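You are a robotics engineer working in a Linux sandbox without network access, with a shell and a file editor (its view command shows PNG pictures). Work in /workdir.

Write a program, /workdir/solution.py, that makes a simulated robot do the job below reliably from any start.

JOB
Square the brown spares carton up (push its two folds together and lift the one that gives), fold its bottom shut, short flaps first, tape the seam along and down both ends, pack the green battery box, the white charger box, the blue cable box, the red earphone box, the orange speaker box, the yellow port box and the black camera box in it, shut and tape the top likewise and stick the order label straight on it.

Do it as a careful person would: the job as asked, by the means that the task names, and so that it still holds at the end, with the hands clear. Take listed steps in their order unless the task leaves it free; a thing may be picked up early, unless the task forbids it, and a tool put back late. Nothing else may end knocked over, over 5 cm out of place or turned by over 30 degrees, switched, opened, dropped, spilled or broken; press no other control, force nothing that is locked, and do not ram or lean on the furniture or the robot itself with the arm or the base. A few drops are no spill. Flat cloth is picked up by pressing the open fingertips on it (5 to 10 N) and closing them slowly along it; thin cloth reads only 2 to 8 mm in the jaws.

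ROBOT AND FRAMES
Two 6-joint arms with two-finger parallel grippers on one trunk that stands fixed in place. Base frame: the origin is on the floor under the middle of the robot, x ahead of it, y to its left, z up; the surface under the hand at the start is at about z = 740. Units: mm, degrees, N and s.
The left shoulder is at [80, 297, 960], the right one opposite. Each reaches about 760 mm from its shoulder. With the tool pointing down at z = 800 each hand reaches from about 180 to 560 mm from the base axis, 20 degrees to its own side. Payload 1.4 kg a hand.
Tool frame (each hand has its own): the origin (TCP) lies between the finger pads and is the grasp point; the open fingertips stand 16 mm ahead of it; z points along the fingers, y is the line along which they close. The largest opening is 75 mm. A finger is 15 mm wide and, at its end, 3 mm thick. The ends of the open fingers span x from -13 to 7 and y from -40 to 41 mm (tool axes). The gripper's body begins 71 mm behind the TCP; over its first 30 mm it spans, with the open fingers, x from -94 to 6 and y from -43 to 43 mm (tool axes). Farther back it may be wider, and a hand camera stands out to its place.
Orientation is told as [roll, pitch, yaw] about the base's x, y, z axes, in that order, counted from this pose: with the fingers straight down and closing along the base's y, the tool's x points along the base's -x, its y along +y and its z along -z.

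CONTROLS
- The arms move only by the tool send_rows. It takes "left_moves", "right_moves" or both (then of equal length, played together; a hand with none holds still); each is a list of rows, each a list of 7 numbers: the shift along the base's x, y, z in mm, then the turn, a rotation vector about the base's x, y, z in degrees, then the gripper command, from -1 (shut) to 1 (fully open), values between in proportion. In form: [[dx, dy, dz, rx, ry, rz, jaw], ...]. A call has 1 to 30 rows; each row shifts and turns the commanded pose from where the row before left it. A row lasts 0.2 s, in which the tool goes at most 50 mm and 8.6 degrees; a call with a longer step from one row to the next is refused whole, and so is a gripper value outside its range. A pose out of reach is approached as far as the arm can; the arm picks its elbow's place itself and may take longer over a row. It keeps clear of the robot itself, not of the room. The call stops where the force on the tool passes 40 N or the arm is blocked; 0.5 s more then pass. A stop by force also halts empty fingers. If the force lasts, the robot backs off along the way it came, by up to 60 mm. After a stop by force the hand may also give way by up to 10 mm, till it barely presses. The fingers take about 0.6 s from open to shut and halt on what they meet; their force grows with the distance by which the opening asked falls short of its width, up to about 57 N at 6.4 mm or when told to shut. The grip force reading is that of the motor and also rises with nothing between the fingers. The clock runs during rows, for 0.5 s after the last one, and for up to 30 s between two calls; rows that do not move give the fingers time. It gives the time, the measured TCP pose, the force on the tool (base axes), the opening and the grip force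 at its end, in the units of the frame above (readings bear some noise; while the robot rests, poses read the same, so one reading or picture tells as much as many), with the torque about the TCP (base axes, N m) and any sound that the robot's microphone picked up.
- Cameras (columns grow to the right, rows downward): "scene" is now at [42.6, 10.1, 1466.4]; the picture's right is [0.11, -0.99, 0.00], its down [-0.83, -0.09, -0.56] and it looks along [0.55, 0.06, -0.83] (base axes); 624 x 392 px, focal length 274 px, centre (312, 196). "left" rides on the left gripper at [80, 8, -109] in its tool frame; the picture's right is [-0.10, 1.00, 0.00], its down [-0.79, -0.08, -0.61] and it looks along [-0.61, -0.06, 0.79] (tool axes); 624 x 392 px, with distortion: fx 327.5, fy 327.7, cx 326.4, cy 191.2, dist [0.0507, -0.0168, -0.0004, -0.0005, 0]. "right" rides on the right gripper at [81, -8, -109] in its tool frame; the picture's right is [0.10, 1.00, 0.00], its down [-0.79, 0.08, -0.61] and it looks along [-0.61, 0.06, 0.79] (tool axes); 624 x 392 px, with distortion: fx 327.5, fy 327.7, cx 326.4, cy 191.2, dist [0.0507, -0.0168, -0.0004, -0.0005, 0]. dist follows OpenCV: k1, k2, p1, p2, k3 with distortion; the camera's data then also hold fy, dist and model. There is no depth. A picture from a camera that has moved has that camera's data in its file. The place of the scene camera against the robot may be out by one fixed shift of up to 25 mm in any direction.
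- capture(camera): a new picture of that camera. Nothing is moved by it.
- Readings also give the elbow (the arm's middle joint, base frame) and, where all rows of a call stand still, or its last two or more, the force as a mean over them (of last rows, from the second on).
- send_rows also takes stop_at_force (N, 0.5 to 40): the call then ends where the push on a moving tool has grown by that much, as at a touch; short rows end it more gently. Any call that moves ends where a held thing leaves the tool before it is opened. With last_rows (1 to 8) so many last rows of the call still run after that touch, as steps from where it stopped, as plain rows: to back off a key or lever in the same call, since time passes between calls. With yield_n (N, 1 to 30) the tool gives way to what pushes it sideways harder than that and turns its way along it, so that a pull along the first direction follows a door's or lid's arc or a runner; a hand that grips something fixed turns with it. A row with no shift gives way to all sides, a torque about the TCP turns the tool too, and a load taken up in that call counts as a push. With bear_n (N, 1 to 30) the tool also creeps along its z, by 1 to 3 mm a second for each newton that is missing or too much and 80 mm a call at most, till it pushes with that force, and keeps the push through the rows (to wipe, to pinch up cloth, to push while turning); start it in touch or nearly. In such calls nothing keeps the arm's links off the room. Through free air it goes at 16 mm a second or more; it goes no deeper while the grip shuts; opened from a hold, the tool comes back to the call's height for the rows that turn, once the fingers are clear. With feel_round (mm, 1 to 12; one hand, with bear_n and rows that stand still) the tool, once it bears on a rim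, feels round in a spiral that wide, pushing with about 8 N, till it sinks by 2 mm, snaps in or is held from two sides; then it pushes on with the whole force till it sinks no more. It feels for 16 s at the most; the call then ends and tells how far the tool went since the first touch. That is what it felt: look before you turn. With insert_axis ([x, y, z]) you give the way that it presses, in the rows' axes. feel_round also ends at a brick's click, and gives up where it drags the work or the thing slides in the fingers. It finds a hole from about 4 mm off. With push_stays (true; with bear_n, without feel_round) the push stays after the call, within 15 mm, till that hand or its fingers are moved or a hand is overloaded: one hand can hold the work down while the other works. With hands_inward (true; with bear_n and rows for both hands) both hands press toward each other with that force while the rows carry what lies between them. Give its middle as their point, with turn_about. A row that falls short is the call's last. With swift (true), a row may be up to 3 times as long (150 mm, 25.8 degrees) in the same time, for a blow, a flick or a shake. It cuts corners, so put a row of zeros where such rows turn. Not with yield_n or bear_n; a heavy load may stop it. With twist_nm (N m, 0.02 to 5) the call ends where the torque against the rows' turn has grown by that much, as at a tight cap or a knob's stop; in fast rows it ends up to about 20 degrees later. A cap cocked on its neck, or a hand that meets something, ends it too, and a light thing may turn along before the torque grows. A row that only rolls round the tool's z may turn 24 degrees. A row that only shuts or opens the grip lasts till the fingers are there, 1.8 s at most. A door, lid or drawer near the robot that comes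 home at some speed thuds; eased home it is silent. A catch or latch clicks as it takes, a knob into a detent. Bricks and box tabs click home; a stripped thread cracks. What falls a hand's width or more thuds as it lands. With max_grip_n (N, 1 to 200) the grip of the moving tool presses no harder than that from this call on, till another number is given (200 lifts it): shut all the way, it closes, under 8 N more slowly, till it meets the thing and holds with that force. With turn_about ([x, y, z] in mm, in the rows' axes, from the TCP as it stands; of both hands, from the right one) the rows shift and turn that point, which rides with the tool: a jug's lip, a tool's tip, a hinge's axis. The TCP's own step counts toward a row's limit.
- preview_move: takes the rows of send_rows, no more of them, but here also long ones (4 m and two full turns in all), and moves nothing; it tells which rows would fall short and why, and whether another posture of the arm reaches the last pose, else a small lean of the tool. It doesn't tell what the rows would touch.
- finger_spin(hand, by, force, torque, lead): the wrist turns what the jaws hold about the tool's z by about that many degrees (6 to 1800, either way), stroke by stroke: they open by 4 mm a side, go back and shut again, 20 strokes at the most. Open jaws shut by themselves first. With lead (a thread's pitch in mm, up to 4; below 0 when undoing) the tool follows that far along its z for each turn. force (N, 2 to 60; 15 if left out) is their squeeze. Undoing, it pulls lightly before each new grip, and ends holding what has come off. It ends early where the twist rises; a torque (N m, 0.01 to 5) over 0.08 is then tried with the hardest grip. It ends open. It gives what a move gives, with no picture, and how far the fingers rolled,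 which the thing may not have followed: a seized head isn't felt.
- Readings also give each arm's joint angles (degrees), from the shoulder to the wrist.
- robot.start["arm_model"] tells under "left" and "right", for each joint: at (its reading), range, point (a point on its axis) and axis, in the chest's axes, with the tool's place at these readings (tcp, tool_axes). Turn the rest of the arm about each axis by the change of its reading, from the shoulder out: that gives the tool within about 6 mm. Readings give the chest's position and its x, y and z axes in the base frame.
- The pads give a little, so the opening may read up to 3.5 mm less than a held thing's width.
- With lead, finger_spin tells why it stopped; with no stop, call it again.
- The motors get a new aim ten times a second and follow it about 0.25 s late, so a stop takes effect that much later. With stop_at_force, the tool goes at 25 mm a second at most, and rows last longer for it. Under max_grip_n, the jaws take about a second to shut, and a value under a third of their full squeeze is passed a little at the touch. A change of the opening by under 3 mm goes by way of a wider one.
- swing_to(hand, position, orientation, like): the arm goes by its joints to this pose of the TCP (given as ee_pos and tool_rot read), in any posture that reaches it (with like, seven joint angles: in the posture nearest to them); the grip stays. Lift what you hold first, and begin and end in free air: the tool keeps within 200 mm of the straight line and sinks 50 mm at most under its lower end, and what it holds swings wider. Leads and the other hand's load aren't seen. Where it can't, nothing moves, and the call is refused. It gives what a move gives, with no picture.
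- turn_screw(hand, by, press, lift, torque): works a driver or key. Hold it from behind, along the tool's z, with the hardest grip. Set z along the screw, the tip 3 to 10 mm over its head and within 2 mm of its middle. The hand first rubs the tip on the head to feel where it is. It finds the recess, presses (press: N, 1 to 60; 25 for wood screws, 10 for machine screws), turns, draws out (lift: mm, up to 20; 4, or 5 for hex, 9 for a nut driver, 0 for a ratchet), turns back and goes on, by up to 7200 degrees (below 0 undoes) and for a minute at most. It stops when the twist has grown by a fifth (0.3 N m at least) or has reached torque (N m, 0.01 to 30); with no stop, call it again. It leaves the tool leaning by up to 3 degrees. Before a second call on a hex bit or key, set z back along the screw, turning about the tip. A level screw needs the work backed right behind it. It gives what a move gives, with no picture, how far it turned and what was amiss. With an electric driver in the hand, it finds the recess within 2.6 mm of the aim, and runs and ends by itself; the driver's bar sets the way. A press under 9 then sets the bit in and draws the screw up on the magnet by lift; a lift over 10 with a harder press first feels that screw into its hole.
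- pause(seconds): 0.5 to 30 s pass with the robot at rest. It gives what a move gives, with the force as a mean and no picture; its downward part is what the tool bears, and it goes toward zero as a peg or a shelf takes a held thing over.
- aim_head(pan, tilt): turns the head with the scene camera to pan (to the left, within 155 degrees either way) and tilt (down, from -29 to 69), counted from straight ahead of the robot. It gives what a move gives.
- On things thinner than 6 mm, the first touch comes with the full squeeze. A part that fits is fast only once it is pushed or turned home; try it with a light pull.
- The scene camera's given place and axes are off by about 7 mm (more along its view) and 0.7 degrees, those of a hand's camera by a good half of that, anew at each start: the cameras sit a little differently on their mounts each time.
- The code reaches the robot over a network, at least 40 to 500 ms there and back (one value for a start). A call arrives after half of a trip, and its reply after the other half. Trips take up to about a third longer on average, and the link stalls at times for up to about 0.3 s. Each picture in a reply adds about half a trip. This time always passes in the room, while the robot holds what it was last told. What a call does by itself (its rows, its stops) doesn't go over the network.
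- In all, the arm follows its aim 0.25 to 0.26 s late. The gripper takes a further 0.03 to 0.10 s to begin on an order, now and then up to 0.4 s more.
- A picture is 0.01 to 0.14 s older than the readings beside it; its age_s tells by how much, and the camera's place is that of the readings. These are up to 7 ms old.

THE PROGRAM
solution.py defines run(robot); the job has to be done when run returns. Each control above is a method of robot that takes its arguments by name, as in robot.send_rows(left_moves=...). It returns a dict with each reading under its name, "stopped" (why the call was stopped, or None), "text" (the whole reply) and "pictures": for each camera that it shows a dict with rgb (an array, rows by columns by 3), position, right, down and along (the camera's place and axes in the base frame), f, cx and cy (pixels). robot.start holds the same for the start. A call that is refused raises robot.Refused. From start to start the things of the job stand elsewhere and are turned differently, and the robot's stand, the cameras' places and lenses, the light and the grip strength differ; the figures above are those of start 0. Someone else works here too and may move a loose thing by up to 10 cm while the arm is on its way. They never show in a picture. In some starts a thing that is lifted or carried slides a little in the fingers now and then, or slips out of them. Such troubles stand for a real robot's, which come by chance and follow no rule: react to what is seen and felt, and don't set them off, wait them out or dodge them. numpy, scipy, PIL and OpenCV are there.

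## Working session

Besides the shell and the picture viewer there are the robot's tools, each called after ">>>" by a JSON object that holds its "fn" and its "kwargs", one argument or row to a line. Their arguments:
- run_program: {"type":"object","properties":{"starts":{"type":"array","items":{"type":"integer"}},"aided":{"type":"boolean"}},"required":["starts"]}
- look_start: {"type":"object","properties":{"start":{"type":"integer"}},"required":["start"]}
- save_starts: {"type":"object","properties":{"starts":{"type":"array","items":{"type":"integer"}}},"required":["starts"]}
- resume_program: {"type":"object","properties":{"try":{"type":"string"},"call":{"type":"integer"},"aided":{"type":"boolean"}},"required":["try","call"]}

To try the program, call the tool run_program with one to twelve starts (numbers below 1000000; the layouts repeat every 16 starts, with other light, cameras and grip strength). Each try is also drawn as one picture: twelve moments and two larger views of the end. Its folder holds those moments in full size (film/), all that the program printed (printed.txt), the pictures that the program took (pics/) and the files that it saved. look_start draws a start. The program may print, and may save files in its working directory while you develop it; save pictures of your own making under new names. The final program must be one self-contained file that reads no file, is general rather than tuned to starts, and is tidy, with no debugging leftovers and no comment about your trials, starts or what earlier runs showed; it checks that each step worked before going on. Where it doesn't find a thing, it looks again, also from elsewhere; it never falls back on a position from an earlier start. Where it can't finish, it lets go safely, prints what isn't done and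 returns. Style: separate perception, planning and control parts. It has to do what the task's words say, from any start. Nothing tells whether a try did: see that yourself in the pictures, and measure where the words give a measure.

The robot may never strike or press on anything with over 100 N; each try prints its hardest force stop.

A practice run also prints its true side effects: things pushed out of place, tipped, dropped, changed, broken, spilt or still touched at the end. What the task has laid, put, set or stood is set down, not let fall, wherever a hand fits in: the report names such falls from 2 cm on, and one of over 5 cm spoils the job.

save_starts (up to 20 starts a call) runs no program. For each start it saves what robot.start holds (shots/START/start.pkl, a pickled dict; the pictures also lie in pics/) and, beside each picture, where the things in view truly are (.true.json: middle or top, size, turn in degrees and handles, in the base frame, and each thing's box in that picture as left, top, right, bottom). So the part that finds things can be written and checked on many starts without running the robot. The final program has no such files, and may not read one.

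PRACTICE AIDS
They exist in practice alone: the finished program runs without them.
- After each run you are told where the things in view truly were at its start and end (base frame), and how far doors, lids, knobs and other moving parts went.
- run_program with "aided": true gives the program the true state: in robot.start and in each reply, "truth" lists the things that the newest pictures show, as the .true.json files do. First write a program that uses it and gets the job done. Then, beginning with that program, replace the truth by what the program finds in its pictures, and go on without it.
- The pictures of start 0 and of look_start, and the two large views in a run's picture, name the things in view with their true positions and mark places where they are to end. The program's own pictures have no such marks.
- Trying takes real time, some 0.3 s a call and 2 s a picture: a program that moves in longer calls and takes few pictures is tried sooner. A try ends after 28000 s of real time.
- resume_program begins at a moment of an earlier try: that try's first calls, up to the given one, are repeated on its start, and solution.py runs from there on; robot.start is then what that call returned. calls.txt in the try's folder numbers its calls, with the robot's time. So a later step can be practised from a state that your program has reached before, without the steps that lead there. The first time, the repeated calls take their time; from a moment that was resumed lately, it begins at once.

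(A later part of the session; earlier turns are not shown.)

>>> {"fn": "run_program", "kwargs": {
  "starts": [2,6,9,14],
  "aided": true
}}

```text
start 2: the program ran to its end; ended at 523 s after 239 calls; force stops 0; side effects: pk carton is still touched; picture: runs/097_start2/film.png
truly, at the start (base frame, mm): brown spares carton middle [448.0, 99.0, 742.0], turned -99.0 degrees; green battery box middle [677.0, -11.0, 749.0], turned 13.0 degrees; brown spares carton inside top [404.0, 106.0, 828.0], turned -99.0 degrees; white charger box middle [407.0, 331.0, 757.0], turned -91.0 degrees; blue cable box middle [658.0, 340.0, 752.0], turned 179.0 degrees; red earphone box middle [370.0, 406.0, 754.0], turned 90.0 degrees; orange speaker box middle [528.0, 292.0, 753.0], turned 143.0 degrees; yellow port box middle [375.0, -242.0, 750.0], turned -109.0 degrees; black camera box middle [571.0, 376.0, 751.0], turned -139.0 degrees; order label middle [737.0, -326.0, 815.0], turned -131.0 degrees; brown spares carton back bottom flap middle [329.0, -55.0, 752.0], turned to 0.0 degrees (shut 90.0, open 0.0); brown spares carton back wall middle [422.0, -69.0, 752.0], turned to 178.0 degrees (shut 90.0, open 0.0); brown spares carton front bottom flap middle [355.0, 113.0, 742.0], turned to 0.0 degrees (shut 90.0, open 0.0); brown spares carton left bottom flap middle [364.0, 148.0, 749.0], turned to 0.0 degrees (shut 90.0, open 0.0); brown spares carton left wall middle [453.0, 134.0, 749.0], turned to 2.0 degrees (shut 90.0, open 0.0); brown spares carton back top flap middle [515.0, -83.0, 752.0], turned to 0.0 degrees (shut 90.0, open 0.0)
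truly, at the end (base frame, mm): brown spares carton middle [171.0, 33.0, 832.0], turned -90.0 degrees; green battery box middle [677.0, -11.0, 749.0], turned 13.0 degrees; brown spares carton inside top [236.0, 33.0, 905.0], turned -90.0 degrees; white charger box middle [407.0, 331.0, 757.0], turned -91.0 degrees; blue cable box middle [658.0, 340.0, 752.0], turned 179.0 degrees; red earphone box middle [370.0, 406.0, 754.0], turned 90.0 degrees; orange speaker box middle [528.0, 292.0, 753.0], turned 143.0 degrees; yellow port box middle [361.0, -438.0, 750.0], turned -115.0 degrees; black camera box middle [571.0, 376.0, 751.0], turned -139.0 degrees; order label middle [737.0, -326.0, 815.0], turned -131.0 degrees; brown spares carton left bottom flap middle [219.0, 151.0, 947.0], turned to -0.0 degrees (shut 90.0, open 0.0); brown spares carton right bottom flap middle [219.0, -93.0, 947.0], turned to 0.8 degrees (shut 90.0, open 0.0); brown spares carton left wall middle [252.0, 151.0, 864.0], turned to 87.2 degrees (shut 90.0, open 0.0); brown spares carton back bottom flap middle [298.0, 25.0, 983.0], turned to 0.0 degrees (shut 90.0, open 0.0); brown spares carton right wall middle [252.0, -93.0, 864.0], turned to 87.2 degrees (shut 90.0, open 0.0); brown spares carton back wall middle [333.0, 25.0, 896.0], turned to 92.8 degrees (shut 90.0, open 0.0)
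truly, parts that move: brown spares carton back bottom flap turns from 90 (shut) to 0 (open) degrees: 0 at the start, 0 to 0 on the way, 0 at the end; brown spares carton back wall turns from 90 (shut) to 0 (open) degrees: 178 at the start, 45 to 178 on the way, 92.8 at the end; brown spares carton front bottom flap turns from 90 (shut) to 0 (open) degrees: 0 at the start, 0 to 0.4 on the way, 0.3 at the end; brown spares carton left bottom flap turns from 90 (shut) to 0 (open) degrees: 0 at the start, 0 to 0 on the way, -0 at the end; brown spares carton left wall turns from 90 (shut) to 0 (open) degrees: 2 at the start, 2 to 135 on the way, 87.2 at the end; brown spares carton back top flap turns from 90 (shut) to 0 (open) degrees: 0 at the start, 0 to 1.3 on the way, 1.3 at the end; brown spares carton left top flap turns from 90 (shut) to 0 (open) degrees: 0 at the start, 0 to 0.5 on the way, 0.4 at the end; brown spares carton front top flap turns from 90 (shut) to 0 (open) degrees: 0 at the start, 0 to 0.1 on the way, 0.1 at the end
 fell short of its way.
#97 227s !! left hand out of reach, approached as far as the arm can: row 16 (row 16: the arm would meet the robot's body; short by 7.0 mm and 4.0 degrees)
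Drawing back, as the left hand fell short of its way.
#106 247s !! left hand out of reach, approached as far as the arm can: row 16 (row 16: the arm would meet the robot's body; short by 6.0 mm and 4.0 degrees)
Drawing back, as the left hand fell short of its way.
#115 267s !! left hand out of reach, approached as far as the arm can: row 16 (row 16: the arm would meet the robot's body; short by 5.0 mm and 3.0 degrees)
Drawing back, as the left hand fell short of its way.
#124 287s !! left hand out of reach, approached as far as the arm can: row 16 (row 16: the arm would meet the robot's body; short by 5.0 mm and 3.0 degrees)
Drawing back, as the left hand fell short of its way.
Stopped at step 5, as the left hand fell short of its way.
#139 320s !! left hand out of reach, approached as far as the arm can: row 5 (row 5: the arm would meet the robot's body; short by 9.0 mm and 0.0 degrees)
Drawing back, as the carton leans on the robot.
#158 353s !! left hand out of reach, approached as far as the arm can: row 16 (row 16: the arm would meet the robot's body; short by 7.0 mm and 4.0 degrees)
Drawing back, as the left hand fell short of its way.
#167 373s !! left hand out of reach, approached as far as the arm can: row 16 (row 16: the arm would meet the robot's body; short by 7.0 mm and 4.0 degrees)
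Drawing back, as the left hand fell short of its way.
#176 393s !! left hand out of reach, approached as far as the arm can: row 16 (row 16: the arm would meet the robot's body; short by 7.0 mm and 4.0 degrees)
Drawing back, as the left hand fell short of its way.
#185 413s !! left hand out of reach, approached as far as the arm can: row 16 (row 16: the arm would meet the robot's body; short by 7.0 mm and 4.0 degrees)
Drawing back, as the left hand fell short of its way.
#194 433s !! left hand out of reach, approached as far as the arm can: row 16 (row 16: the arm would meet the robot's body; short by 7.0 mm and 4.0 degrees)
Drawing back, as the left hand fell short of its way.
#202 449s NOT RECOVERED
#228 503s !! stopped in row 5 (right hand): the held thing left the tool; the commanded pose is now the measured one
While drawing back, stopped in row 5 (right hand): the held thing left the tool; the commanded pose is now the measured one.
#239 522s RECOVERED
#239 522s end real 443 cpu 15

start 6: the program ran to its end; ended at 380 s after 182 calls; force stops 0; side effects: none; picture: runs/097_start6/film.png
truly, at the start (base frame, mm): brown spares carton middle [395.0, 74.0, 742.0], turned -92.0 degrees; green battery box middle [420.0, 323.0, 749.0], turned 61.0 degrees; brown spares carton inside top [351.0, 76.0, 828.0], turned -92.0 degrees; white charger box middle [292.0, 290.0, 757.0], turned -71.0 degrees; blue cable box middle [575.0, 249.0, 752.0], turned 171.0 degrees; red earphone box middle [258.0, 402.0, 754.0], turned -28.0 degrees; orange speaker box middle [539.0, 353.0, 753.0], turned -30.0 degrees; yellow port box middle [265.0, -277.0, 750.0], turned -89.0 degrees; black camera box middle [398.0, 413.0, 751.0], turned 1.0 degrees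; order label middle [645.0, -331.0, 815.0], turned -124.0 degrees; brown spares carton back bottom flap middle [295.0, -92.0, 752.0], turned to 0.0 degrees (shut 90.0, open 0.0); brown spares carton front bottom flap middle [301.0, 78.0, 742.0], turned to 0.0 degrees (shut 90.0, open 0.0); brown spares carton back wall middle [388.0, -96.0, 752.0], turned to 178.0 degrees (shut 90.0, open 0.0); brown spares carton left bottom flap middle [307.0, 113.0, 749.0], turned to 0.0 degrees (shut 90.0, open 0.0); brown spares carton left wall middle [397.0, 109.0, 749.0], turned to 2.0 degrees (shut 90.0, open 0.0); brown spares carton back top flap middle [482.0, -99.0, 752.0], turned to 0.0 degrees (shut 90.0, open 0.0)
truly, at the end (base frame, mm): brown spares carton middle [344.0, 16.0, 876.0], turned -90.0 degrees; green battery box middle [420.0, 323.0, 749.0], turned 61.0 degrees; brown spares carton inside top [431.0, 16.0, 921.0], turned -90.0 degrees; white charger box middle [292.0, 290.0, 757.0], turned -71.0 degrees; blue cable box middle [575.0, 249.0, 752.0], turned 171.0 degrees; red earphone box middle [258.0, 402.0, 754.0], turned -28.0 degrees; orange speaker box middle [539.0, 353.0, 753.0], turned -30.0 degrees; yellow port box middle [265.0, -277.0, 750.0], turned -89.0 degrees; black camera box middle [398.0, 413.0, 751.0], turned 1.0 degrees; order label middle [645.0, -331.0, 815.0], turned -124.0 degrees; brown spares carton left bottom flap middle [431.0, 144.0, 966.0], turned to 0.2 degrees (shut 90.0, open 0.0); brown spares carton right bottom flap middle [430.0, -100.0, 966.0], turned to -0.1 degrees (shut 90.0, open 0.0); brown spares carton front bottom flap middle [343.0, 16.0, 970.0], turned to -0.8 degrees (shut 90.0, open 0.0); brown spares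 carton left wall middle [431.0, 144.0, 876.0], turned to 94.4 degrees (shut 90.0, open 0.0); brown spares carton right wall middle [430.0, -100.0, 876.0], turned to 94.4 degrees (shut 90.0, open 0.0); red tape gun middle [359.0, -315.0, 769.0], turned 68.0 degrees
truly, parts that move: brown spares carton back bottom flap turns from 90 (shut) to 0 (open) degrees: 0 at the start, 0 to 0 on the way, 0 at the end; brown spares carton front bottom flap turns from 90 (shut) to 0 (open) degrees: 0 at the start, -0.9 to 1.3 on the way, -0.8 at the end; brown spares carton back wall turns from 90 (shut) to 0 (open) degrees: 178 at the start, 45 to 178 on the way, 93.4 at the end; brown spares carton left bottom flap turns from 90 (shut) to 0 (open) degrees: 0 at the start, 0 to 0.6 on the way, 0.2 at the end; brown spares carton left wall turns from 90 (shut) to 0 (open) degrees: 2 at the start, 2 to 135 on the way, 94.4 at the end; brown spares carton back top flap turns from 90 (shut) to 0 (open) degrees: 0 at the start, 0 to 0 on the way, 0 at the end; brown spares carton left top flap turns from 90 (shut) to 0 (open) degrees: 0 at the start, 0 to 0 on the way, 0 at the end; brown spares carton front top flap turns from 90 (shut) to 0 (open) degrees: 0 at the start, 0 to 0.2 on the way, 0.2 at the end
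#95 211s leant
#128 260s RECOVERED
#154 316s wedged
#182 379s RECOVERED
#182 379s end real 304 cpu 17

start 9: the program ran to its end; ended at 582 s after 264 calls; force stops 0; side effects: pk carton is still touched; picture: runs/097_start9/film.png
truly, at the start (base frame, mm): brown spares carton middle [514.0, -56.0, 742.0], turned -88.0 degrees; green battery box middle [501.0, 157.0, 749.0], turned -89.0 degrees; brown spares carton inside top [470.0, -58.0, 828.0], turned -88.0 degrees; white charger box middle [382.0, 141.0, 757.0], turned -61.0 degrees; blue cable box middle [596.0, 129.0, 752.0], turned 21.0 degrees; red earphone box middle [398.0, 241.0, 754.0], turned -26.0 degrees; orange speaker box middle [646.0, 226.0, 753.0], turned -30.0 degrees; yellow port box middle [400.0, -434.0, 750.0], turned -97.0 degrees; black camera box middle [512.0, 246.0, 751.0], turned -87.0 degrees; brown spares carton front bottom flap middle [421.0, -60.0, 742.0], turned to 0.0 degrees (shut 90.0, open 0.0); brown spares carton back bottom flap middle [428.0, -230.0, 752.0], turned to 0.0 degrees (shut 90.0, open 0.0); brown spares carton left bottom flap middle [423.0, -25.0, 749.0], turned to 0.0 degrees (shut 90.0, open 0.0); open hand-over box middle [610.0, 450.0, 782.0], turned 0.0 degrees; brown spares carton left wall middle [513.0, -21.0, 749.0], turned to 2.0 degrees (shut 90.0, open 0.0); brown spares carton back wall middle [522.0, -226.0, 752.0], turned to 178.0 degrees (shut 90.0, open 0.0); brown spares carton left top flap middle [603.0, -17.0, 749.0], turned to 0.0 degrees (shut 90.0, open 0.0)
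truly, at the end (base frame, mm): brown spares carton middle [171.0, -16.0, 833.0], turned -90.0 degrees; green battery box middle [333.0, -213.0, 749.0], turned 173.0 degrees; brown spares carton inside top [236.0, -16.0, 905.0], turned -90.0 degrees; white charger box middle [327.0, 287.0, 757.0], turned -21.0 degrees; blue cable box middle [326.0, 179.0, 752.0], turned 31.0 degrees; red earphone box middle [398.0, 241.0, 754.0], turned -26.0 degrees; orange speaker box middle [646.0, 226.0, 753.0], turned -30.0 degrees; yellow port box middle [400.0, -434.0, 750.0], turned -97.0 degrees; black camera box middle [512.0, 246.0, 751.0], turned -87.0 degrees; order label middle [767.0, -439.0, 815.0], turned -137.0 degrees; brown spares carton right bottom flap middle [219.0, -145.0, 947.0], turned to -0.0 degrees (shut 90.0, open 0.0); brown spares carton left bottom flap middle [220.0, 98.0, 948.0], turned to 0.9 degrees (shut 90.0, open 0.0); brown spares carton right wall middle [252.0, -145.0, 863.0], turned to 85.4 degrees (shut 90.0, open 0.0); brown spares carton back bottom flap middle [299.0, -29.0, 982.0], turned to 0.0 degrees (shut 90.0, open 0.0); brown spares carton left wall middle [252.0, 99.0, 864.0], turned to 85.4 degrees (shut 90.0, open 0.0); brown spares carton back wall middle [333.0, -29.0, 894.0], turned to 94.6 degrees (shut 90.0, open 0.0)
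truly, parts that move: brown spares carton front bottom flap turns from 90 (shut) to 0 (open) degrees: 0 at the start, 0 to 0.1 on the way, 0 at the end; brown spares carton back bottom flap turns from 90 (shut) to 0 (open) degrees: 0 at the start, 0 to 0 on the way, 0 at the end; brown spares carton left bottom flap turns from 90 (shut) to 0 (open) degrees: 0 at the start, 0 to 1.2 on the way, 0.9 at the end; brown spares carton left wall turns from 90 (shut) to 0 (open) degrees: 2 at the start, 2 to 135 on the way, 85.4 at the end; brown spares carton back wall turns from 90 (shut) to 0 (open) degrees: 178 at the start, 45 to 178 on the way, 94.6 at the end; brown spares carton left top flap turns from 90 (shut) to 0 (open) degrees: 0 at the start, 0 to 0.5 on the way, 0.5 at the end; brown spares carton front top flap turns from 90 (shut) to 0 (open) degrees: 0 at the start, 0 to 0.1 on the way, 0.1 at the end; brown spares carton back top flap turns from 90 (shut) to 0 (open) degrees: -0 at the start, -0.1 to 1.1 on the way, 1.1 at the end
#128 301s !! right hand out of reach, approached as far as the arm can: row 5 (row 5: the arm would meet the robot's body; short by 4.0 mm and 0.0 degrees)
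#129 302s !! right hand out of reach, approached as far as the arm can: row 1 (row 1: the arm would meet the robot's body; short by 3.0 mm and 1.0 degrees)
Drawing back, as the carton leans on the robot.
#147 337s !! right hand out of reach, approached as far as the arm can: row 15 (row 15: the arm would meet the robot's body; short by 9.0 mm and 5.0 degrees)
Drawing back, as the right hand fell short of its way.
#156 358s !! right hand out of reach, approached as far as the arm can: row 15 (row 15: the arm would meet the robot's body; short by 12.0 mm and 6.0 degrees)
Drawing back, as the right hand fell short of its way.
#165 378s !! right hand out of reach, approached as far as the arm can: row 15 (row 15: the arm would meet the robot's body; short by 13.0 mm and 6.0 degrees)
Drawing back, as the right hand fell short of its way.
#174 399s !! right hand out of reach, approached as far as the arm can: row 15 (row 15: the arm would meet the robot's body; short by 11.0 mm and 6.0 degrees)
Drawing back, as the right hand fell short of its way.
#183 420s !! right hand out of reach, approached as far as the arm can: row 15 (row 15: the arm would meet the robot's body; short by 11.0 mm and 6.0 degrees)
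Drawing back, as the right hand fell short of its way.
#191 438s NOT RECOVERED
#264 581s RECOVERED
#264 581s end real 485 cpu 20

start 14: the program ran to its end; ended at 483 s after 238 calls; force stops 0; side effects: none; picture: runs/097_start14/film.png
truly, at the start (base frame, mm): brown spares carton middle [384.0, 27.0, 742.0], turned -89.0 degrees; green battery box middle [382.0, 243.0, 749.0], turned -172.0 degrees; brown spares carton inside top [339.0, 26.0, 828.0], turned -89.0 degrees; white charger box middle [529.0, 246.0, 757.0], turned -84.0 degrees; blue cable box middle [591.0, 34.0, 752.0], turned 92.0 degrees; red earphone box middle [274.0, 233.0, 754.0], turned -178.0 degrees; orange speaker box middle [591.0, 138.0, 753.0], turned 133.0 degrees; yellow port box middle [309.0, -320.0, 750.0], turned -91.0 degrees; black camera box middle [527.0, 343.0, 751.0], turned 163.0 degrees; order label middle [663.0, -357.0, 815.0], turned -122.0 degrees; brown spares carton back bottom flap middle [294.0, -145.0, 752.0], turned to 0.0 degrees (shut 90.0, open 0.0); brown spares carton back wall middle [387.0, -143.0, 752.0], turned to 178.0 degrees (shut 90.0, open 0.0); brown spares carton left wall middle [383.0, 62.0, 749.0], turned to 2.0 degrees (shut 90.0, open 0.0); brown spares carton left bottom flap middle [293.0, 60.0, 749.0], turned to 0.0 degrees (shut 90.0, open 0.0); brown spares carton front bottom flap middle [290.0, 25.0, 742.0], turned to 0.0 degrees (shut 90.0, open 0.0); brown spares carton left top flap middle [473.0, 64.0, 749.0], turned to 0.0 degrees (shut 90.0, open 0.0)
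truly, at the end (base frame, mm): brown spares carton middle [324.0, -25.0, 876.0], turned -91.0 degrees; green battery box middle [405.0, 342.0, 749.0], turned 97.0 degrees; brown spares carton inside top [410.0, -25.0, 921.0], turned -91.0 degrees; white charger box middle [529.0, 246.0, 757.0], turned -84.0 degrees; blue cable box middle [442.0, 239.0, 752.0], turned 10.0 degrees; red earphone box middle [274.0, 233.0, 754.0], turned -178.0 degrees; orange speaker box middle [591.0, 138.0, 753.0], turned 133.0 degrees; yellow port box middle [469.0, -476.0, 750.0], turned 171.0 degrees; black camera box middle [527.0, 343.0, 751.0], turned 163.0 degrees; order label middle [663.0, -357.0, 815.0], turned -122.0 degrees; brown spares carton right bottom flap middle [409.0, -147.0, 966.0], turned to 0.0 degrees (shut 90.0, open 0.0); brown spares carton left bottom flap middle [412.0, 97.0, 966.0], turned to 0.0 degrees (shut 90.0, open 0.0); brown spares carton front bottom flap middle [324.0, -25.0, 970.0], turned to 1.0 degrees (shut 90.0, open 0.0); brown spares carton right wall middle [409.0, -147.0, 876.0], turned to 90.1 degrees (shut 90.0, open 0.0); brown spares carton left wall middle [412.0, 97.0, 876.0], turned to 90.1 degrees (shut 90.0, open 0.0); red tape gun middle [372.0, -357.0, 769.0], turned 67.0 degrees
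truly, parts that move: brown spares carton back bottom flap turns from 90 (shut) to 0 (open) degrees: 0 at the start, 0 to 0 on the way, 0 at the end; brown spares carton back wall turns from 90 (shut) to 0 (open) degrees: 178 at the start, 45 to 178 on the way, 89.8 at the end; brown spares carton left wall turns from 90 (shut) to 0 (open) degrees: 2 at the start, 2 to 135 on the way, 90.1 at the end; brown spares carton left bottom flap turns from 90 (shut) to 0 (open) degrees: 0 at the start, 0 to 0 on the way, 0 at the end; brown spares carton front bottom flap turns from 90 (shut) to 0 (open) degrees: 0 at the start, 0 to 1.1 on the way, 1 at the end; brown spares carton left top flap turns from 90 (shut) to 0 (open) degrees: 0 at the start, 0 to 0.2 on the way, 0.1 at the end; brown spares carton back top flap turns from 90 (shut) to 0 (open) degrees: 0 at the start, 0 to 0 on the way, 0 at the end; brown spares carton front top flap turns from 90 (shut) to 0 (open) degrees: 0 at the start, 0 to 1.1 on the way, 1.1 at the end
#134 290s leant
#137 290s RECOVERED
Drawing back, as the right hand finds no clear way to [ 368. -407.  856.].
Drawing back, as the right hand finds no clear way to [ 368. -407.  856.].
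#238 482s RECOVERED
#238 482s end real 403 cpu 25
```

```bash
cd /workdir && cp final_v5.py solution.py; cat t.sh; ./t.sh 097 2 70 98 | cut -c1-330; sed -n '/^def trace/,/^def /p' dev.py | head -40 | cut -c1-200
```

```text
#!/bin/bash
# t.sh RUN START FROM TO [exclude regex]
awk -v a=$3 -v b=$4 '{n=substr($1,2)+0; if(n>=a&&n<=b)print}' runs/$(printf %03d $1)_start$2/trace.txt | grep -Ev "choose|${5:-XXX}" | sed -E 's/^(#[0-9]+) [0-9]+s/\1/; s/\(real.*//; s/F\[ */F[/g; s/  +/ /g' | cut -c1-${W:-220}
def trace(tag,*a):
    if tag=='step':
        job,i,name=a; D['job']=job
        if i<FIRST or i in SKIP: return True
        _put('state',{'step':i,'job':freeze(job),'gauge':D['gauge']},{})
        if i>LAST: raise Enough()
        say('== %d'%i,name,'(real %d cpu %d)'%(time.time()-D['t0'],time.process_time())); return False
    if tag=='stroke':
        lid=a[0]; A=D['job'].arms
        say(tag,a[1],*['%s%s F%s'%(h[0],fmt(lid.inv()(A[h].pose(A[h].aim.at))),lid.R.T@A[h].push()) for h in HANDS[::-1]]); tag=a[1]
    elif tag=='failed' and not isinstance(a[0],Failed): say('failed CRASH',traceback.format_exc(limit=-2)[-500:],loud=True)
    else: say(tag,*[fmt(o,tag) for o in a])
    if tag in SNAP and D['job']:
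        for c in SNAP[tag]: D['job'].look(c)
        t=true_carton(D['T'])
        if t: say('   snap %s h%d Z%s a%d %s'%(fmt(t.pose.p+D['gauge']),t.lid.yaw,fmt(t.pose.R[:,2]*57),t.corner,t.named))
_look=Worker.look
def look(self,name):./t.sh: line 3: printf: 097: invalid octal number
awk: fatal: cannot open file `runs/000_start2/trace.txt' for reading: No such file or directory
```

```bash
cd /workdir && W=260 ./t.sh 97 2 68 90; for s in 6 9 14; do echo $s; grep -A14 "== 4" runs/097_start$s/trace.txt | grep -v "choose\|check" | head -7 | cut -c1-200; done; grep -h "choose.*pinching" runs/097_start2/trace.txt | head -4; ls runs/097_start2/film;  ls runs/097_start2/pics/*.png | xargs -n1 basename | sed 's/.png//' | sed -n 22,40p | tr '\n' ' '
```

```text
#69 carton 3 0.84 0.66 [433,18,828] h-97 Z[1,0,0] a93 f[0,0,0,0] TRUE e[0,-2,0] r[0,0,0] a93 
#69 == 4 stand the carton bottom up 
#71 check 0.81 0.81 [433,24,828] h-97 Z[1,0,0] a93 f[0,0,0,0] TRUE e[0,4,0] r[0,0,0] a93 
#72 pinched L(miss[-3,0,-2] F[-1. -6.6 1.2] w0.1) R(miss[-1,1,0] F[2.3 7.4 -0.4] w0.0)
#73 carried L(miss[0,-1,2] F[0.2 -7.4 -0.5] w0.1) R(miss[-1,1,0] F[0. 6.5 0.9] w0.0)
#74 carried L(miss[-2,-1,1] F[0.2 -6.4 1.3] w0.1) R(miss[-2,1,1] F[-0.1 6.6 0.6] w0.0)
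#75 carried L(miss[-2,-3,8] F[0.7 -7.2 -1. ] w0.1) R(miss[-7,1,13] F[0.1 7.8 -2.9] w0.0)
#80 carton 3 -0.04 0.13 [296,34,828] h-93 Z[1,0,0] a94 f[0,0,0,0] TRUE e[45,13,-35] r[-2,-70,-3] a90 
#80 carton 3 0.60 0.64 [248,24,871] h-90 Z[0,0,-1] a91 f[6,2,1,6] TRUE e[-3,3,8] r[0,0,-1] a90 
#80 failed the carton leans on the robot
#88 !! left hand out of reach, approached as far as the arm can: row 16 (row 16: the arm would meet the robot's body; short by 5.0 mm and 3.0 degrees)
#88 failed the left hand fell short of its way
6
#76 170s == 4 stand the carton bottom up (real 137 cpu 6)
#79 178s pinched L(miss[3,-2,1] F[-3.1 -3.4  4.2] w0.0) R(miss[-4,1,-3] F[0.1 6.7 0.1] w0.0)
#80 181s carried L(miss[3,-1,-1] F[-0.5 -5.8  1.9] w0.0) R(miss[-5,3,1] F[0.3 6.3 0.2] w0.0)
#81 183s carried L(miss[2,-2,0] F[ 0.  -6.   1.3] w0.0) R(miss[-4,3,1] F[0.2 6.6 0. ] w0.0)
#82 185s carried L(miss[4,-4,4] F[-0.5 -6.1  0.3] w0.0) R(miss[-1,3,8] F[-0.3  7.1 -0.9] w0.0)
#87 192s carton 3 0.79 0.66 [465,21,876] h-93 Z[0,0,-1] a93 f[1,0,0,5] TRUE e[-2,1,-1] r[0,0,-1] a93 
#90 200s pinched L(miss[-2,-1,-8] F[-0.2 -5.9  2.3] w0.1) R(miss[-1,0,3] F[0.1 6.7 0.6] w0.0)
9
#110 255s == 4 stand the carton bottom up (real 198 cpu 8)
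#113 265s pinched L(miss[2,-1,1] F[-1.5 -5.5  2.4] w0.0) R(miss[-2,2,-2] F[-2.3  5.3  0.8] w0.1)
#114 269s carried L(miss[3,-2,3] F[-0.5 -6.2  0.7] w0.0) R(miss[-2,1,1] F[-0.4  6.9 -0.3] w0.1)
#115 272s carried L(miss[3,-2,2] F[-0.  -6.5  0.6] w0.0) R(miss[-4,1,0] F[-0.3  6.3  1.1] w0.1)
#116 275s carried L(miss[0,-1,7] F[ 0.6 -7.7 -1. ] w0.0) R(miss[-5,3,6] F[0.2 6.5 0.2] w0.1)
#121 282s carton 3 0.84 0.76 [430,-20,876] h-90 Z[0,0,-1] a90 f[3,-2,1,2] TRUE e[-1,-2,-1] r[0,0,0] a90 
#124 292s pinched L(miss[0,0,0] F[ 0.1 -6.7  1.3] w0.1) R(miss[0,2,2] F[0.2 6.2 1.1] w0.1)
14
#114 244s == 4 stand the carton bottom up (real 200 cpu 8)
#117 253s pinched L(miss[1,-1,-2] F[-3.2 -2.7  5.8] w0.0) R(miss[-3,1,-4] F[-1.1  6.2  0.9] w0.0)
#118 257s carried L(miss[2,-3,-1] F[-0.3 -4.9  2.6] w0.0) R(miss[-3,0,1] F[0.4 7.2 0.3] w0.0)
#119 259s carried L(miss[0,-2,-2] F[ 0.2 -5.2  2.7] w0.0) R(miss[-4,1,1] F[0.4 6.8 0.5] w0.0)
#120 261s carried L(miss[-2,-3,0] F[ 0.2 -5.7  1.3] w0.0) R(miss[-1,1,5] F[ 0.4  7.6 -1. ] w0.0)
#125 268s carton 3 0.81 0.68 [419,-22,876] h-89 Z[0,0,-1] a91 f[1,0,1,3] TRUE e[0,-1,-1] r[0,0,0] a91 
#128 276s pinched L(miss[0,0,-2] F[-0.1 -6.5  1.7] w0.0) R(miss[-1,0,-1] F[0.4 6.5 1.4] w0.0)
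#69 165s choose left pinching (((-28 0 0) 240 -0.04) 37 -70 5) 11
#69 165s choose right pinching (((-28 0 0) 240 -0.04) 24 -65 5) 9
#87 203s choose left pinching (((0 0 22) 240 0) 37 -20 -20) 10
#87 203s choose right pinching (((0 0 22) 240 0) 37 -20 -20) 21
00_0s.png
01_37s.png
02_68s.png
03_82s.png
04_114s.png
05_172s.png
06_217s.png
07_302s.png
08_396s.png
09_457s.png
10_483s.png
11_523s.png
063_right 066_scene 087_scene 088_left 089_right 091_scene 099_scene 100_left 101_right 163_scene 178_scene 179_left 180_right 238_scene 239_scene 241_scene 242_right 256_scene 276_scene 
```

```bash
cd /workdir; ls runs | tail -8; ls runs/097_start2 runs/097_start2/film; wc -l p/*; grep -n "def turn_over" -A60 p/i_job.py | head -170
```

```text
096_start308
096_start309
096_start310
096_start311
097_start14
097_start2
097_start6
097_start9
runs/097_start2:
calls.txt
film
film.png
log.pkl
pics
printed.txt
solution.py
trace.txt

runs/097_start2/film:
00_0s.png
01_37s.png
02_68s.png
03_82s.png
04_114s.png
05_172s.png
06_217s.png
07_302s.png
08_396s.png
09_457s.png
10_483s.png
11_523s.png
   180 p/a_geometry.py
   201 p/b_robot.py
   266 p/c_things.py
   286 p/d_see.py
   318 p/e_find.py
   253 p/f_moves.py
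   607 p/g_plan.py
   200 p/h_control.py
   908 p/i_job.py
  3219 total
538:    def turn_over(self):
539-        carton, (frames, pinches) = self.world.carton, self.planner.turning(self.work.p)
540-        self.carry(frames, pinches)
541-        held = frames[0][0].inv() @ carton.pose
542-        guesses = [carton.at(frames[-1][0] @ Pose(R=rot_y(more)) @ held).on_table() for more in (0, -90, 90)]
543-        self.world.carton = guesses[0]
544-        self.see_carton(*guesses[:2 if carton.flaps.max() < 60 else 3])
545-
546-    def carry(self, frames, pinches, force=7.0):
547-        """Pinch the carton by two walls and take it through frames, for as long as it stays between the fingers."""
548-        def ways(*states):
549-            return {hand: [pinch(*state) for state in states] for hand, pinch in pinches.items()}
550-
551-        def holding():
552-            return max(np.linalg.norm(arm.miss) for arm in self.arms.values()) < 22
553-        first, last = frames[0], frames[-1]
554-        self.travel(2, **{hand: way[0] for hand, way in ways((*first, 0, 35)).items()})
555-        self.check_carton()
556-        self.rig.move(speed=35, **ways((*first, 0, 8), (*first, 0, 2), (*first, 2), (*first, 4), (*first, force), (*first, force)))
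557-        trace("pinched", *HANDS)
558-        if not holding():
559-            raise Failed("the fingers have missed the carton's walls")
560-        for part in (frames[:-5], frames[-5:-3], frames[-3:]):
561-            self.rig.move(speed=80, turn=20, rest=2, **ways(*[(*frame, force) for frame in part]))
562-            trace("carried", *HANDS)
563-            if not holding():
564-                last = (part[-1][0].shifted(UP * max(0, *[arm.miss[2] for arm in self.arms.values()])), part[-1][1])
565-                break
566-        self.rig.move(speed=45, **ways((*last, 2), (*last, 0, 4), (*last, 0, 35)))
567-
568-    def true_up(self):
569-        """Pull the standing carton square."""
570-        if self.world.carton.askew:
571-            self.draw(level(*self.work.p, -90))
572-        carton = self.world.carton
573-        self.lead_by_flaps(self.planner.truing(self.work.p))
574-        self.world.carton = Carton(level(*self.work.p[:2], carton.pose.p[2]) @ carton.across.inv() @ carton.pose, 90, carton.flaps)
575-        self.see_carton(self.world.carton, carton)
576-
577-    def draw(self, place, slack=1.0):
578-        """Bring the carton's middle to a place and its seam along that place's x: by a long flap if they stand up, or else by its walls."""
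579-        for _ in range(4):
580-            carton = self.world.carton
581-            goal = Pose((*place.p[:2], carton.lid.p[2]), place.R)
582-            far, turn = carton.lid.gap(goal)
583-            if far < 22 * slack and turn < 7 * slack:
584-                return
585-            if carton.flaps[carton.upper][2:].max() < 15:
586-                self.lead_by_flaps(self.planner.drawing(goal))
587-            else:
588-                frames = swivelling(carton.across, goal.p, goal.yaw + 90)
589-                self.carry(frames, self.planner.pinches(frames, TO_SWIVEL))
590-            self.world.carton = carton.at(goal @ carton.lid.inv() @ carton.pose)
591-            self.see_carton(self.world.carton, carton)
592-        raise Failed("the carton does not come to its place")
593-
594-    def lead_by_flaps(self, ways):
595-        """Grip a flap at the start of each hand's way and, if the jaws have caught it, lead it to the way's end."""
596-        def at(index, jaw, high=0.0):
597-            return {hand: way[index].opened(jaw).shifted(UP * high) for hand, way in ways.items()}
598-        self.travel(3, **{"right": resting("right"), **at(0, 50, 45)})
```

```bash
cd /workdir; grep -n "def tumbling" -B2 -A45 p/f_moves.py; grep -n "def pinching" -A40 p/f_moves.py; grep -n "TO_RAISE\|TO_STRAIGHTEN\|TO_" p/f_moves.py; grep -n "def turning" -A60 p/g_plan.py
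```

```text
60-
61-
62:def tumbling(carton, goal):
63-    """The carton's frames, each with its turn, as it goes over forward, just clear of the table, and on to a place."""
64-    start = carton.across
65-    corners = start.inv()(np.vstack(carton.parts()))
66-    frames = []
67-    for turned in range(0, 91, 10):
68-        frame = start.toward(level(*goal), min(turned / 80, 1)) @ Pose(R=rot_y(turned))
69-        lift = np.interp(turned, (0, 10, 60, 80, 90), (0, 7, 12, 7, -1))
70-        frames.append((frame.shifted(UP * (TABLE + lift - frame(corners)[:, 2].min())), turned))
71-    return frames
72-
73-
74-def swivelling(start, goal, yaw=0.0):
75-    """A level frame of the carton as that is lifted and turned about the vertical, on its way to a place."""
76-    end = level(*goal[:2], start.p[2], yaw)
77-    return [(start.toward(end, share).shifted(UP * lift), 0)
78-            for share, lift in ((0, 0), (0, 6), (0.2, 6), (0.4, 6), (0.6, 6), (0.8, 6), (1, 6), (1, -1))]
79-
80-
81-def straightening(carton, goal):
82-    """The frames of a carton that leans toward the robot, as it is lifted over the table's edge and set up in a place."""
83-    start, end = carton.across, Pose((*goal[:2], carton.straight().pose.p[2]), rot_y(carton.lean))
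84-    return [(start.toward(end, share).shifted(UP * lift), 0)
85-            for share, lift in ((0, 0), (0.05, 12), (0.2, 32), (0.4, 40), (0.6, 34), (0.8, 22), (1, 7), (1, -1))]
86-
87-
88-def folding(hinge, R, radius, angle, force=0.0, gap=0.0):
89-    """Fingertips on the outside of a flap.  The hinge's frame is level, with y outward."""
90-    outward = hinge.R @ (0, cos(angle), sin(angle))
91-    return touch(hinge((0, -radius * sin(angle), radius * cos(angle))) + outward * gap, R, -force * outward)
92-
93-
94-def folding_short(hand, tilt, lid, angle, *state):
95-    """On the short flap at the hand's own side.  The lid's x points to the right."""
96-    side = SIDE[hand]
97-    hinge = lid @ level(-side * Carton.LONG / 2, 0, -1.5 * Carton.CARD, 90 * side)
98-    return folding(hinge, lid.R @ rot_x(tilt) @ from_rpy(0, -22, 90 - 90 * side), np.interp(angle, (50, 90), (69, 63)), angle, *state)
99-
100-
101-SHORT_FOLD = ((0, 0, 50), (0, 0, 25), (20, 2, 16), (40, 3, 11), (65, 3, 8), (90, 3, 6), (110, 3, 8), (130, 3, 10), (147, 3, 11))
102-SHORT_RELEASE = ((120, 1, 9), (90, 0, 8), (60, 0, 30), (35, 0, 50))
103-
104-
105-def folding_long(hand, lean, pitch, lid, angle, *state):
106-    """On the long flap at the hand's own side.  The lid's x points away from the robot."""
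107-    side = SIDE[hand]
54:def pinching(hand, hold, lean, first, last, frame, turned=0.0, force=0.0, gap=0.0):
55-    """Fingertips on a wall.  They turn with the carton from their first pitch on, but not beyond the last."""
56-    side, (middle, length, slope) = SIDE[hand], hold
57-    outward = side * vec(0, 1, slope)
58-    point = frame(middle + outward * (length / 2 + 6 + gap)) + UP * 0.6 * max(gap - 8, 0)
59-    return touch(point, frame.R @ from_rpy(-side * lean, min(first, last - turned), 0), force * (0.06 * UP - frame.R @ outward))
60-
61-
62-def tumbling(carton, goal):
63-    """The carton's frames, each with its turn, as it goes over forward, just clear of the table, and on to a place."""
64-    start = carton.across
65-    corners = start.inv()(np.vstack(carton.parts()))
66-    frames = []
67-    for turned in range(0, 91, 10):
68-        frame = start.toward(level(*goal), min(turned / 80, 1)) @ Pose(R=rot_y(turned))
69-        lift = np.interp(turned, (0, 10, 60, 80, 90), (0, 7, 12, 7, -1))
70-        frames.append((frame.shifted(UP * (TABLE + lift - frame(corners)[:, 2].min())), turned))
71-    return frames
72-
73-
74-def swivelling(start, goal, yaw=0.0):
75-    """A level frame of the carton as that is lifted and turned about the vertical, on its way to a place."""
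76-    end = level(*goal[:2], start.p[2], yaw)
77-    return [(start.toward(end, share).shifted(UP * lift), 0)
78-            for share, lift in ((0, 0), (0, 6), (0.2, 6), (0.4, 6), (0.6, 6), (0.8, 6), (1, 6), (1, -1))]
79-
80-
81-def straightening(carton, goal):
82-    """The frames of a carton that leans toward the robot, as it is lifted over the table's edge and set up in a place."""
83-    start, end = carton.across, Pose((*goal[:2], carton.straight().pose.p[2]), rot_y(carton.lean))
84-    return [(start.toward(end, share).shifted(UP * lift), 0)
85-            for share, lift in ((0, 0), (0.05, 12), (0.2, 32), (0.4, 40), (0.6, 34), (0.8, 22), (1, 7), (1, -1))]
86-
87-
88-def folding(hinge, R, radius, angle, force=0.0, gap=0.0):
89-    """Fingertips on the outside of a flap.  The hinge's frame is level, with y outward."""
90-    outward = hinge.R @ (0, cos(angle), sin(angle))
91-    return touch(hinge((0, -radius * sin(angle), radius * cos(angle))) + outward * gap, R, -force * outward)
92-
93-
94-def folding_short(hand, tilt, lid, angle, *state):
49:TO_RAISE, TO_TIP = ((-28, 0, 0), Carton.LONG, -0.04), ((-40, 0, -8), Carton.LONG, 0)
50:TO_SWIVEL, BY_LONG_WALLS = ((0, 0, 22), Carton.LONG, 0), ((0, 0, 22), Carton.WIDE, 0)
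51:TO_STRAIGHTEN = [((ahead, 0, 22), Carton.LONG, 0) for ahead in (0, 25, 50)]
233:    def turning(self, goal):
234-        """The carton's frames and the hands' moves that turn it over toward a place.
235-
236-        A carton that lies askew, or leaves the hands no room for that, is swivelled there instead: if need be, by its long walls first.
237-        One that leans is set straight.
238-        """
239-        carton = self.world.carton
240-        ways = [(swivelling(carton.across, goal), TO_SWIVEL)]
241-        if carton.lean > 5:
242-            ways = [(straightening(carton, goal), hold) for hold in TO_STRAIGHTEN]
243-        elif not carton.askew:
244-            ways.insert(0, (tumbling(carton, goal), TO_TIP if carton.stands else TO_RAISE))
245-        elif carton.stands:
246-            quarter = math.copysign(90, carton.across.yaw)
247-            ways.append((swivelling(carton.across.moved(0, 0, -quarter), goal, -quarter / 2), BY_LONG_WALLS))
248-        for frames, hold in ways:
249-            with contextlib.suppress(Failed):
250-                return frames, self.pinches(frames, hold)
251-        raise Failed("the hands have no room to turn the carton")
252-
253-    def pinches(self, frames, hold):
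254-        """For each hand, how it pinches the carton through its frames."""
255-        if frames[-1][1]:
256-            pitches = sorted(itertools.product(range(-80, -39, 5), range(-25, 31, 5)), key=lambda pair: abs(pair[1] - pair[0] - 80))
257-        else:
258-            pitches = [(pitch, pitch) for pitch in (-20, -35, -5, -50, 10, -65, 25, -80)]
259-        choices = [(hold, lean, *pair) for pair in pitches for lean in (37, 30, 24)]
260-        states = [(*frames[0], 0, 35), *frames[::2], frames[-1], (*frames[-1], 0, 35)]
261-        return {hand: self.choose(hand, partial(pinching, hand), choices, states) for hand in HANDS}
262-
263-    def short_folds(self, lid):
264-        states = [(lid, *state) for state in SHORT_FOLD[::2] + SHORT_RELEASE[-1:]]
265-        return {hand: self.choose(hand, partial(folding_short, hand), [(12,), (17,), (22,), (27,)], states) for hand in HANDS}
266-
267-    def long_folds(self, lid):
268-        states = [(lid, 0, 0, 40), (lid, 40), (lid, 90)]
269-        choices = {"left": [(25, -40), (25, -48)], "right": [(45, -10), (45, -22), (45, 5), (38, -30)]}
270-        return {hand: self.choose(hand, partial(folding_long, hand), choices[hand], states) for hand in HANDS}
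271-
272-    def flap_way(self, hand, asides, states):
273-        """A hand's aims as it leads the carton through states by one of the flaps that stand so far aside."""
274-        choices = [(aside, pitch) for pitch in (-20, -10, -30, -40, -52) for aside in asides]
275-        grip = self.choose(hand, gripping_flap, choices, [(*states[0], 45, 50), *states, (*states[-1], 45, 50)])
276-        return [grip(*state) for state in states]
277-
278-    def drawing(self, goal):
279-        """The left hand's way as it brings the carton's lid to a goal by a long flap."""
280-        aside, lid = (Carton.WIDE + Carton.CARD) / 2, self.world.carton.lid
281-        return {"left": self.flap_way("left", (-aside, aside), [(lid.toward(goal, share), 0) for share in np.linspace(0, 1, 5)])}
282-
283-    def truing(self, goal):
284-        """Both hands' ways as they pull the standing carton square by its short flaps, and to a place."""
285-        carton = self.world.carton
286-        first = carton.across.shifted(UP * (Carton.LID - 5))
287-        states = [(first.toward(level(*goal[:2], first.p[2]), share), carton.slant - share * (carton.slant + math.copysign(4, carton.slant)))
288-                  for share in np.linspace(0, 1, 5)]
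289-        return {hand: self.flap_way(hand, [SIDE[hand] * (Carton.LONG + Carton.CARD) / 2], states) for hand in HANDS}
290-
291-    # ---- the gun and the label
292-
293-    def taping_ease(self, lid):
```

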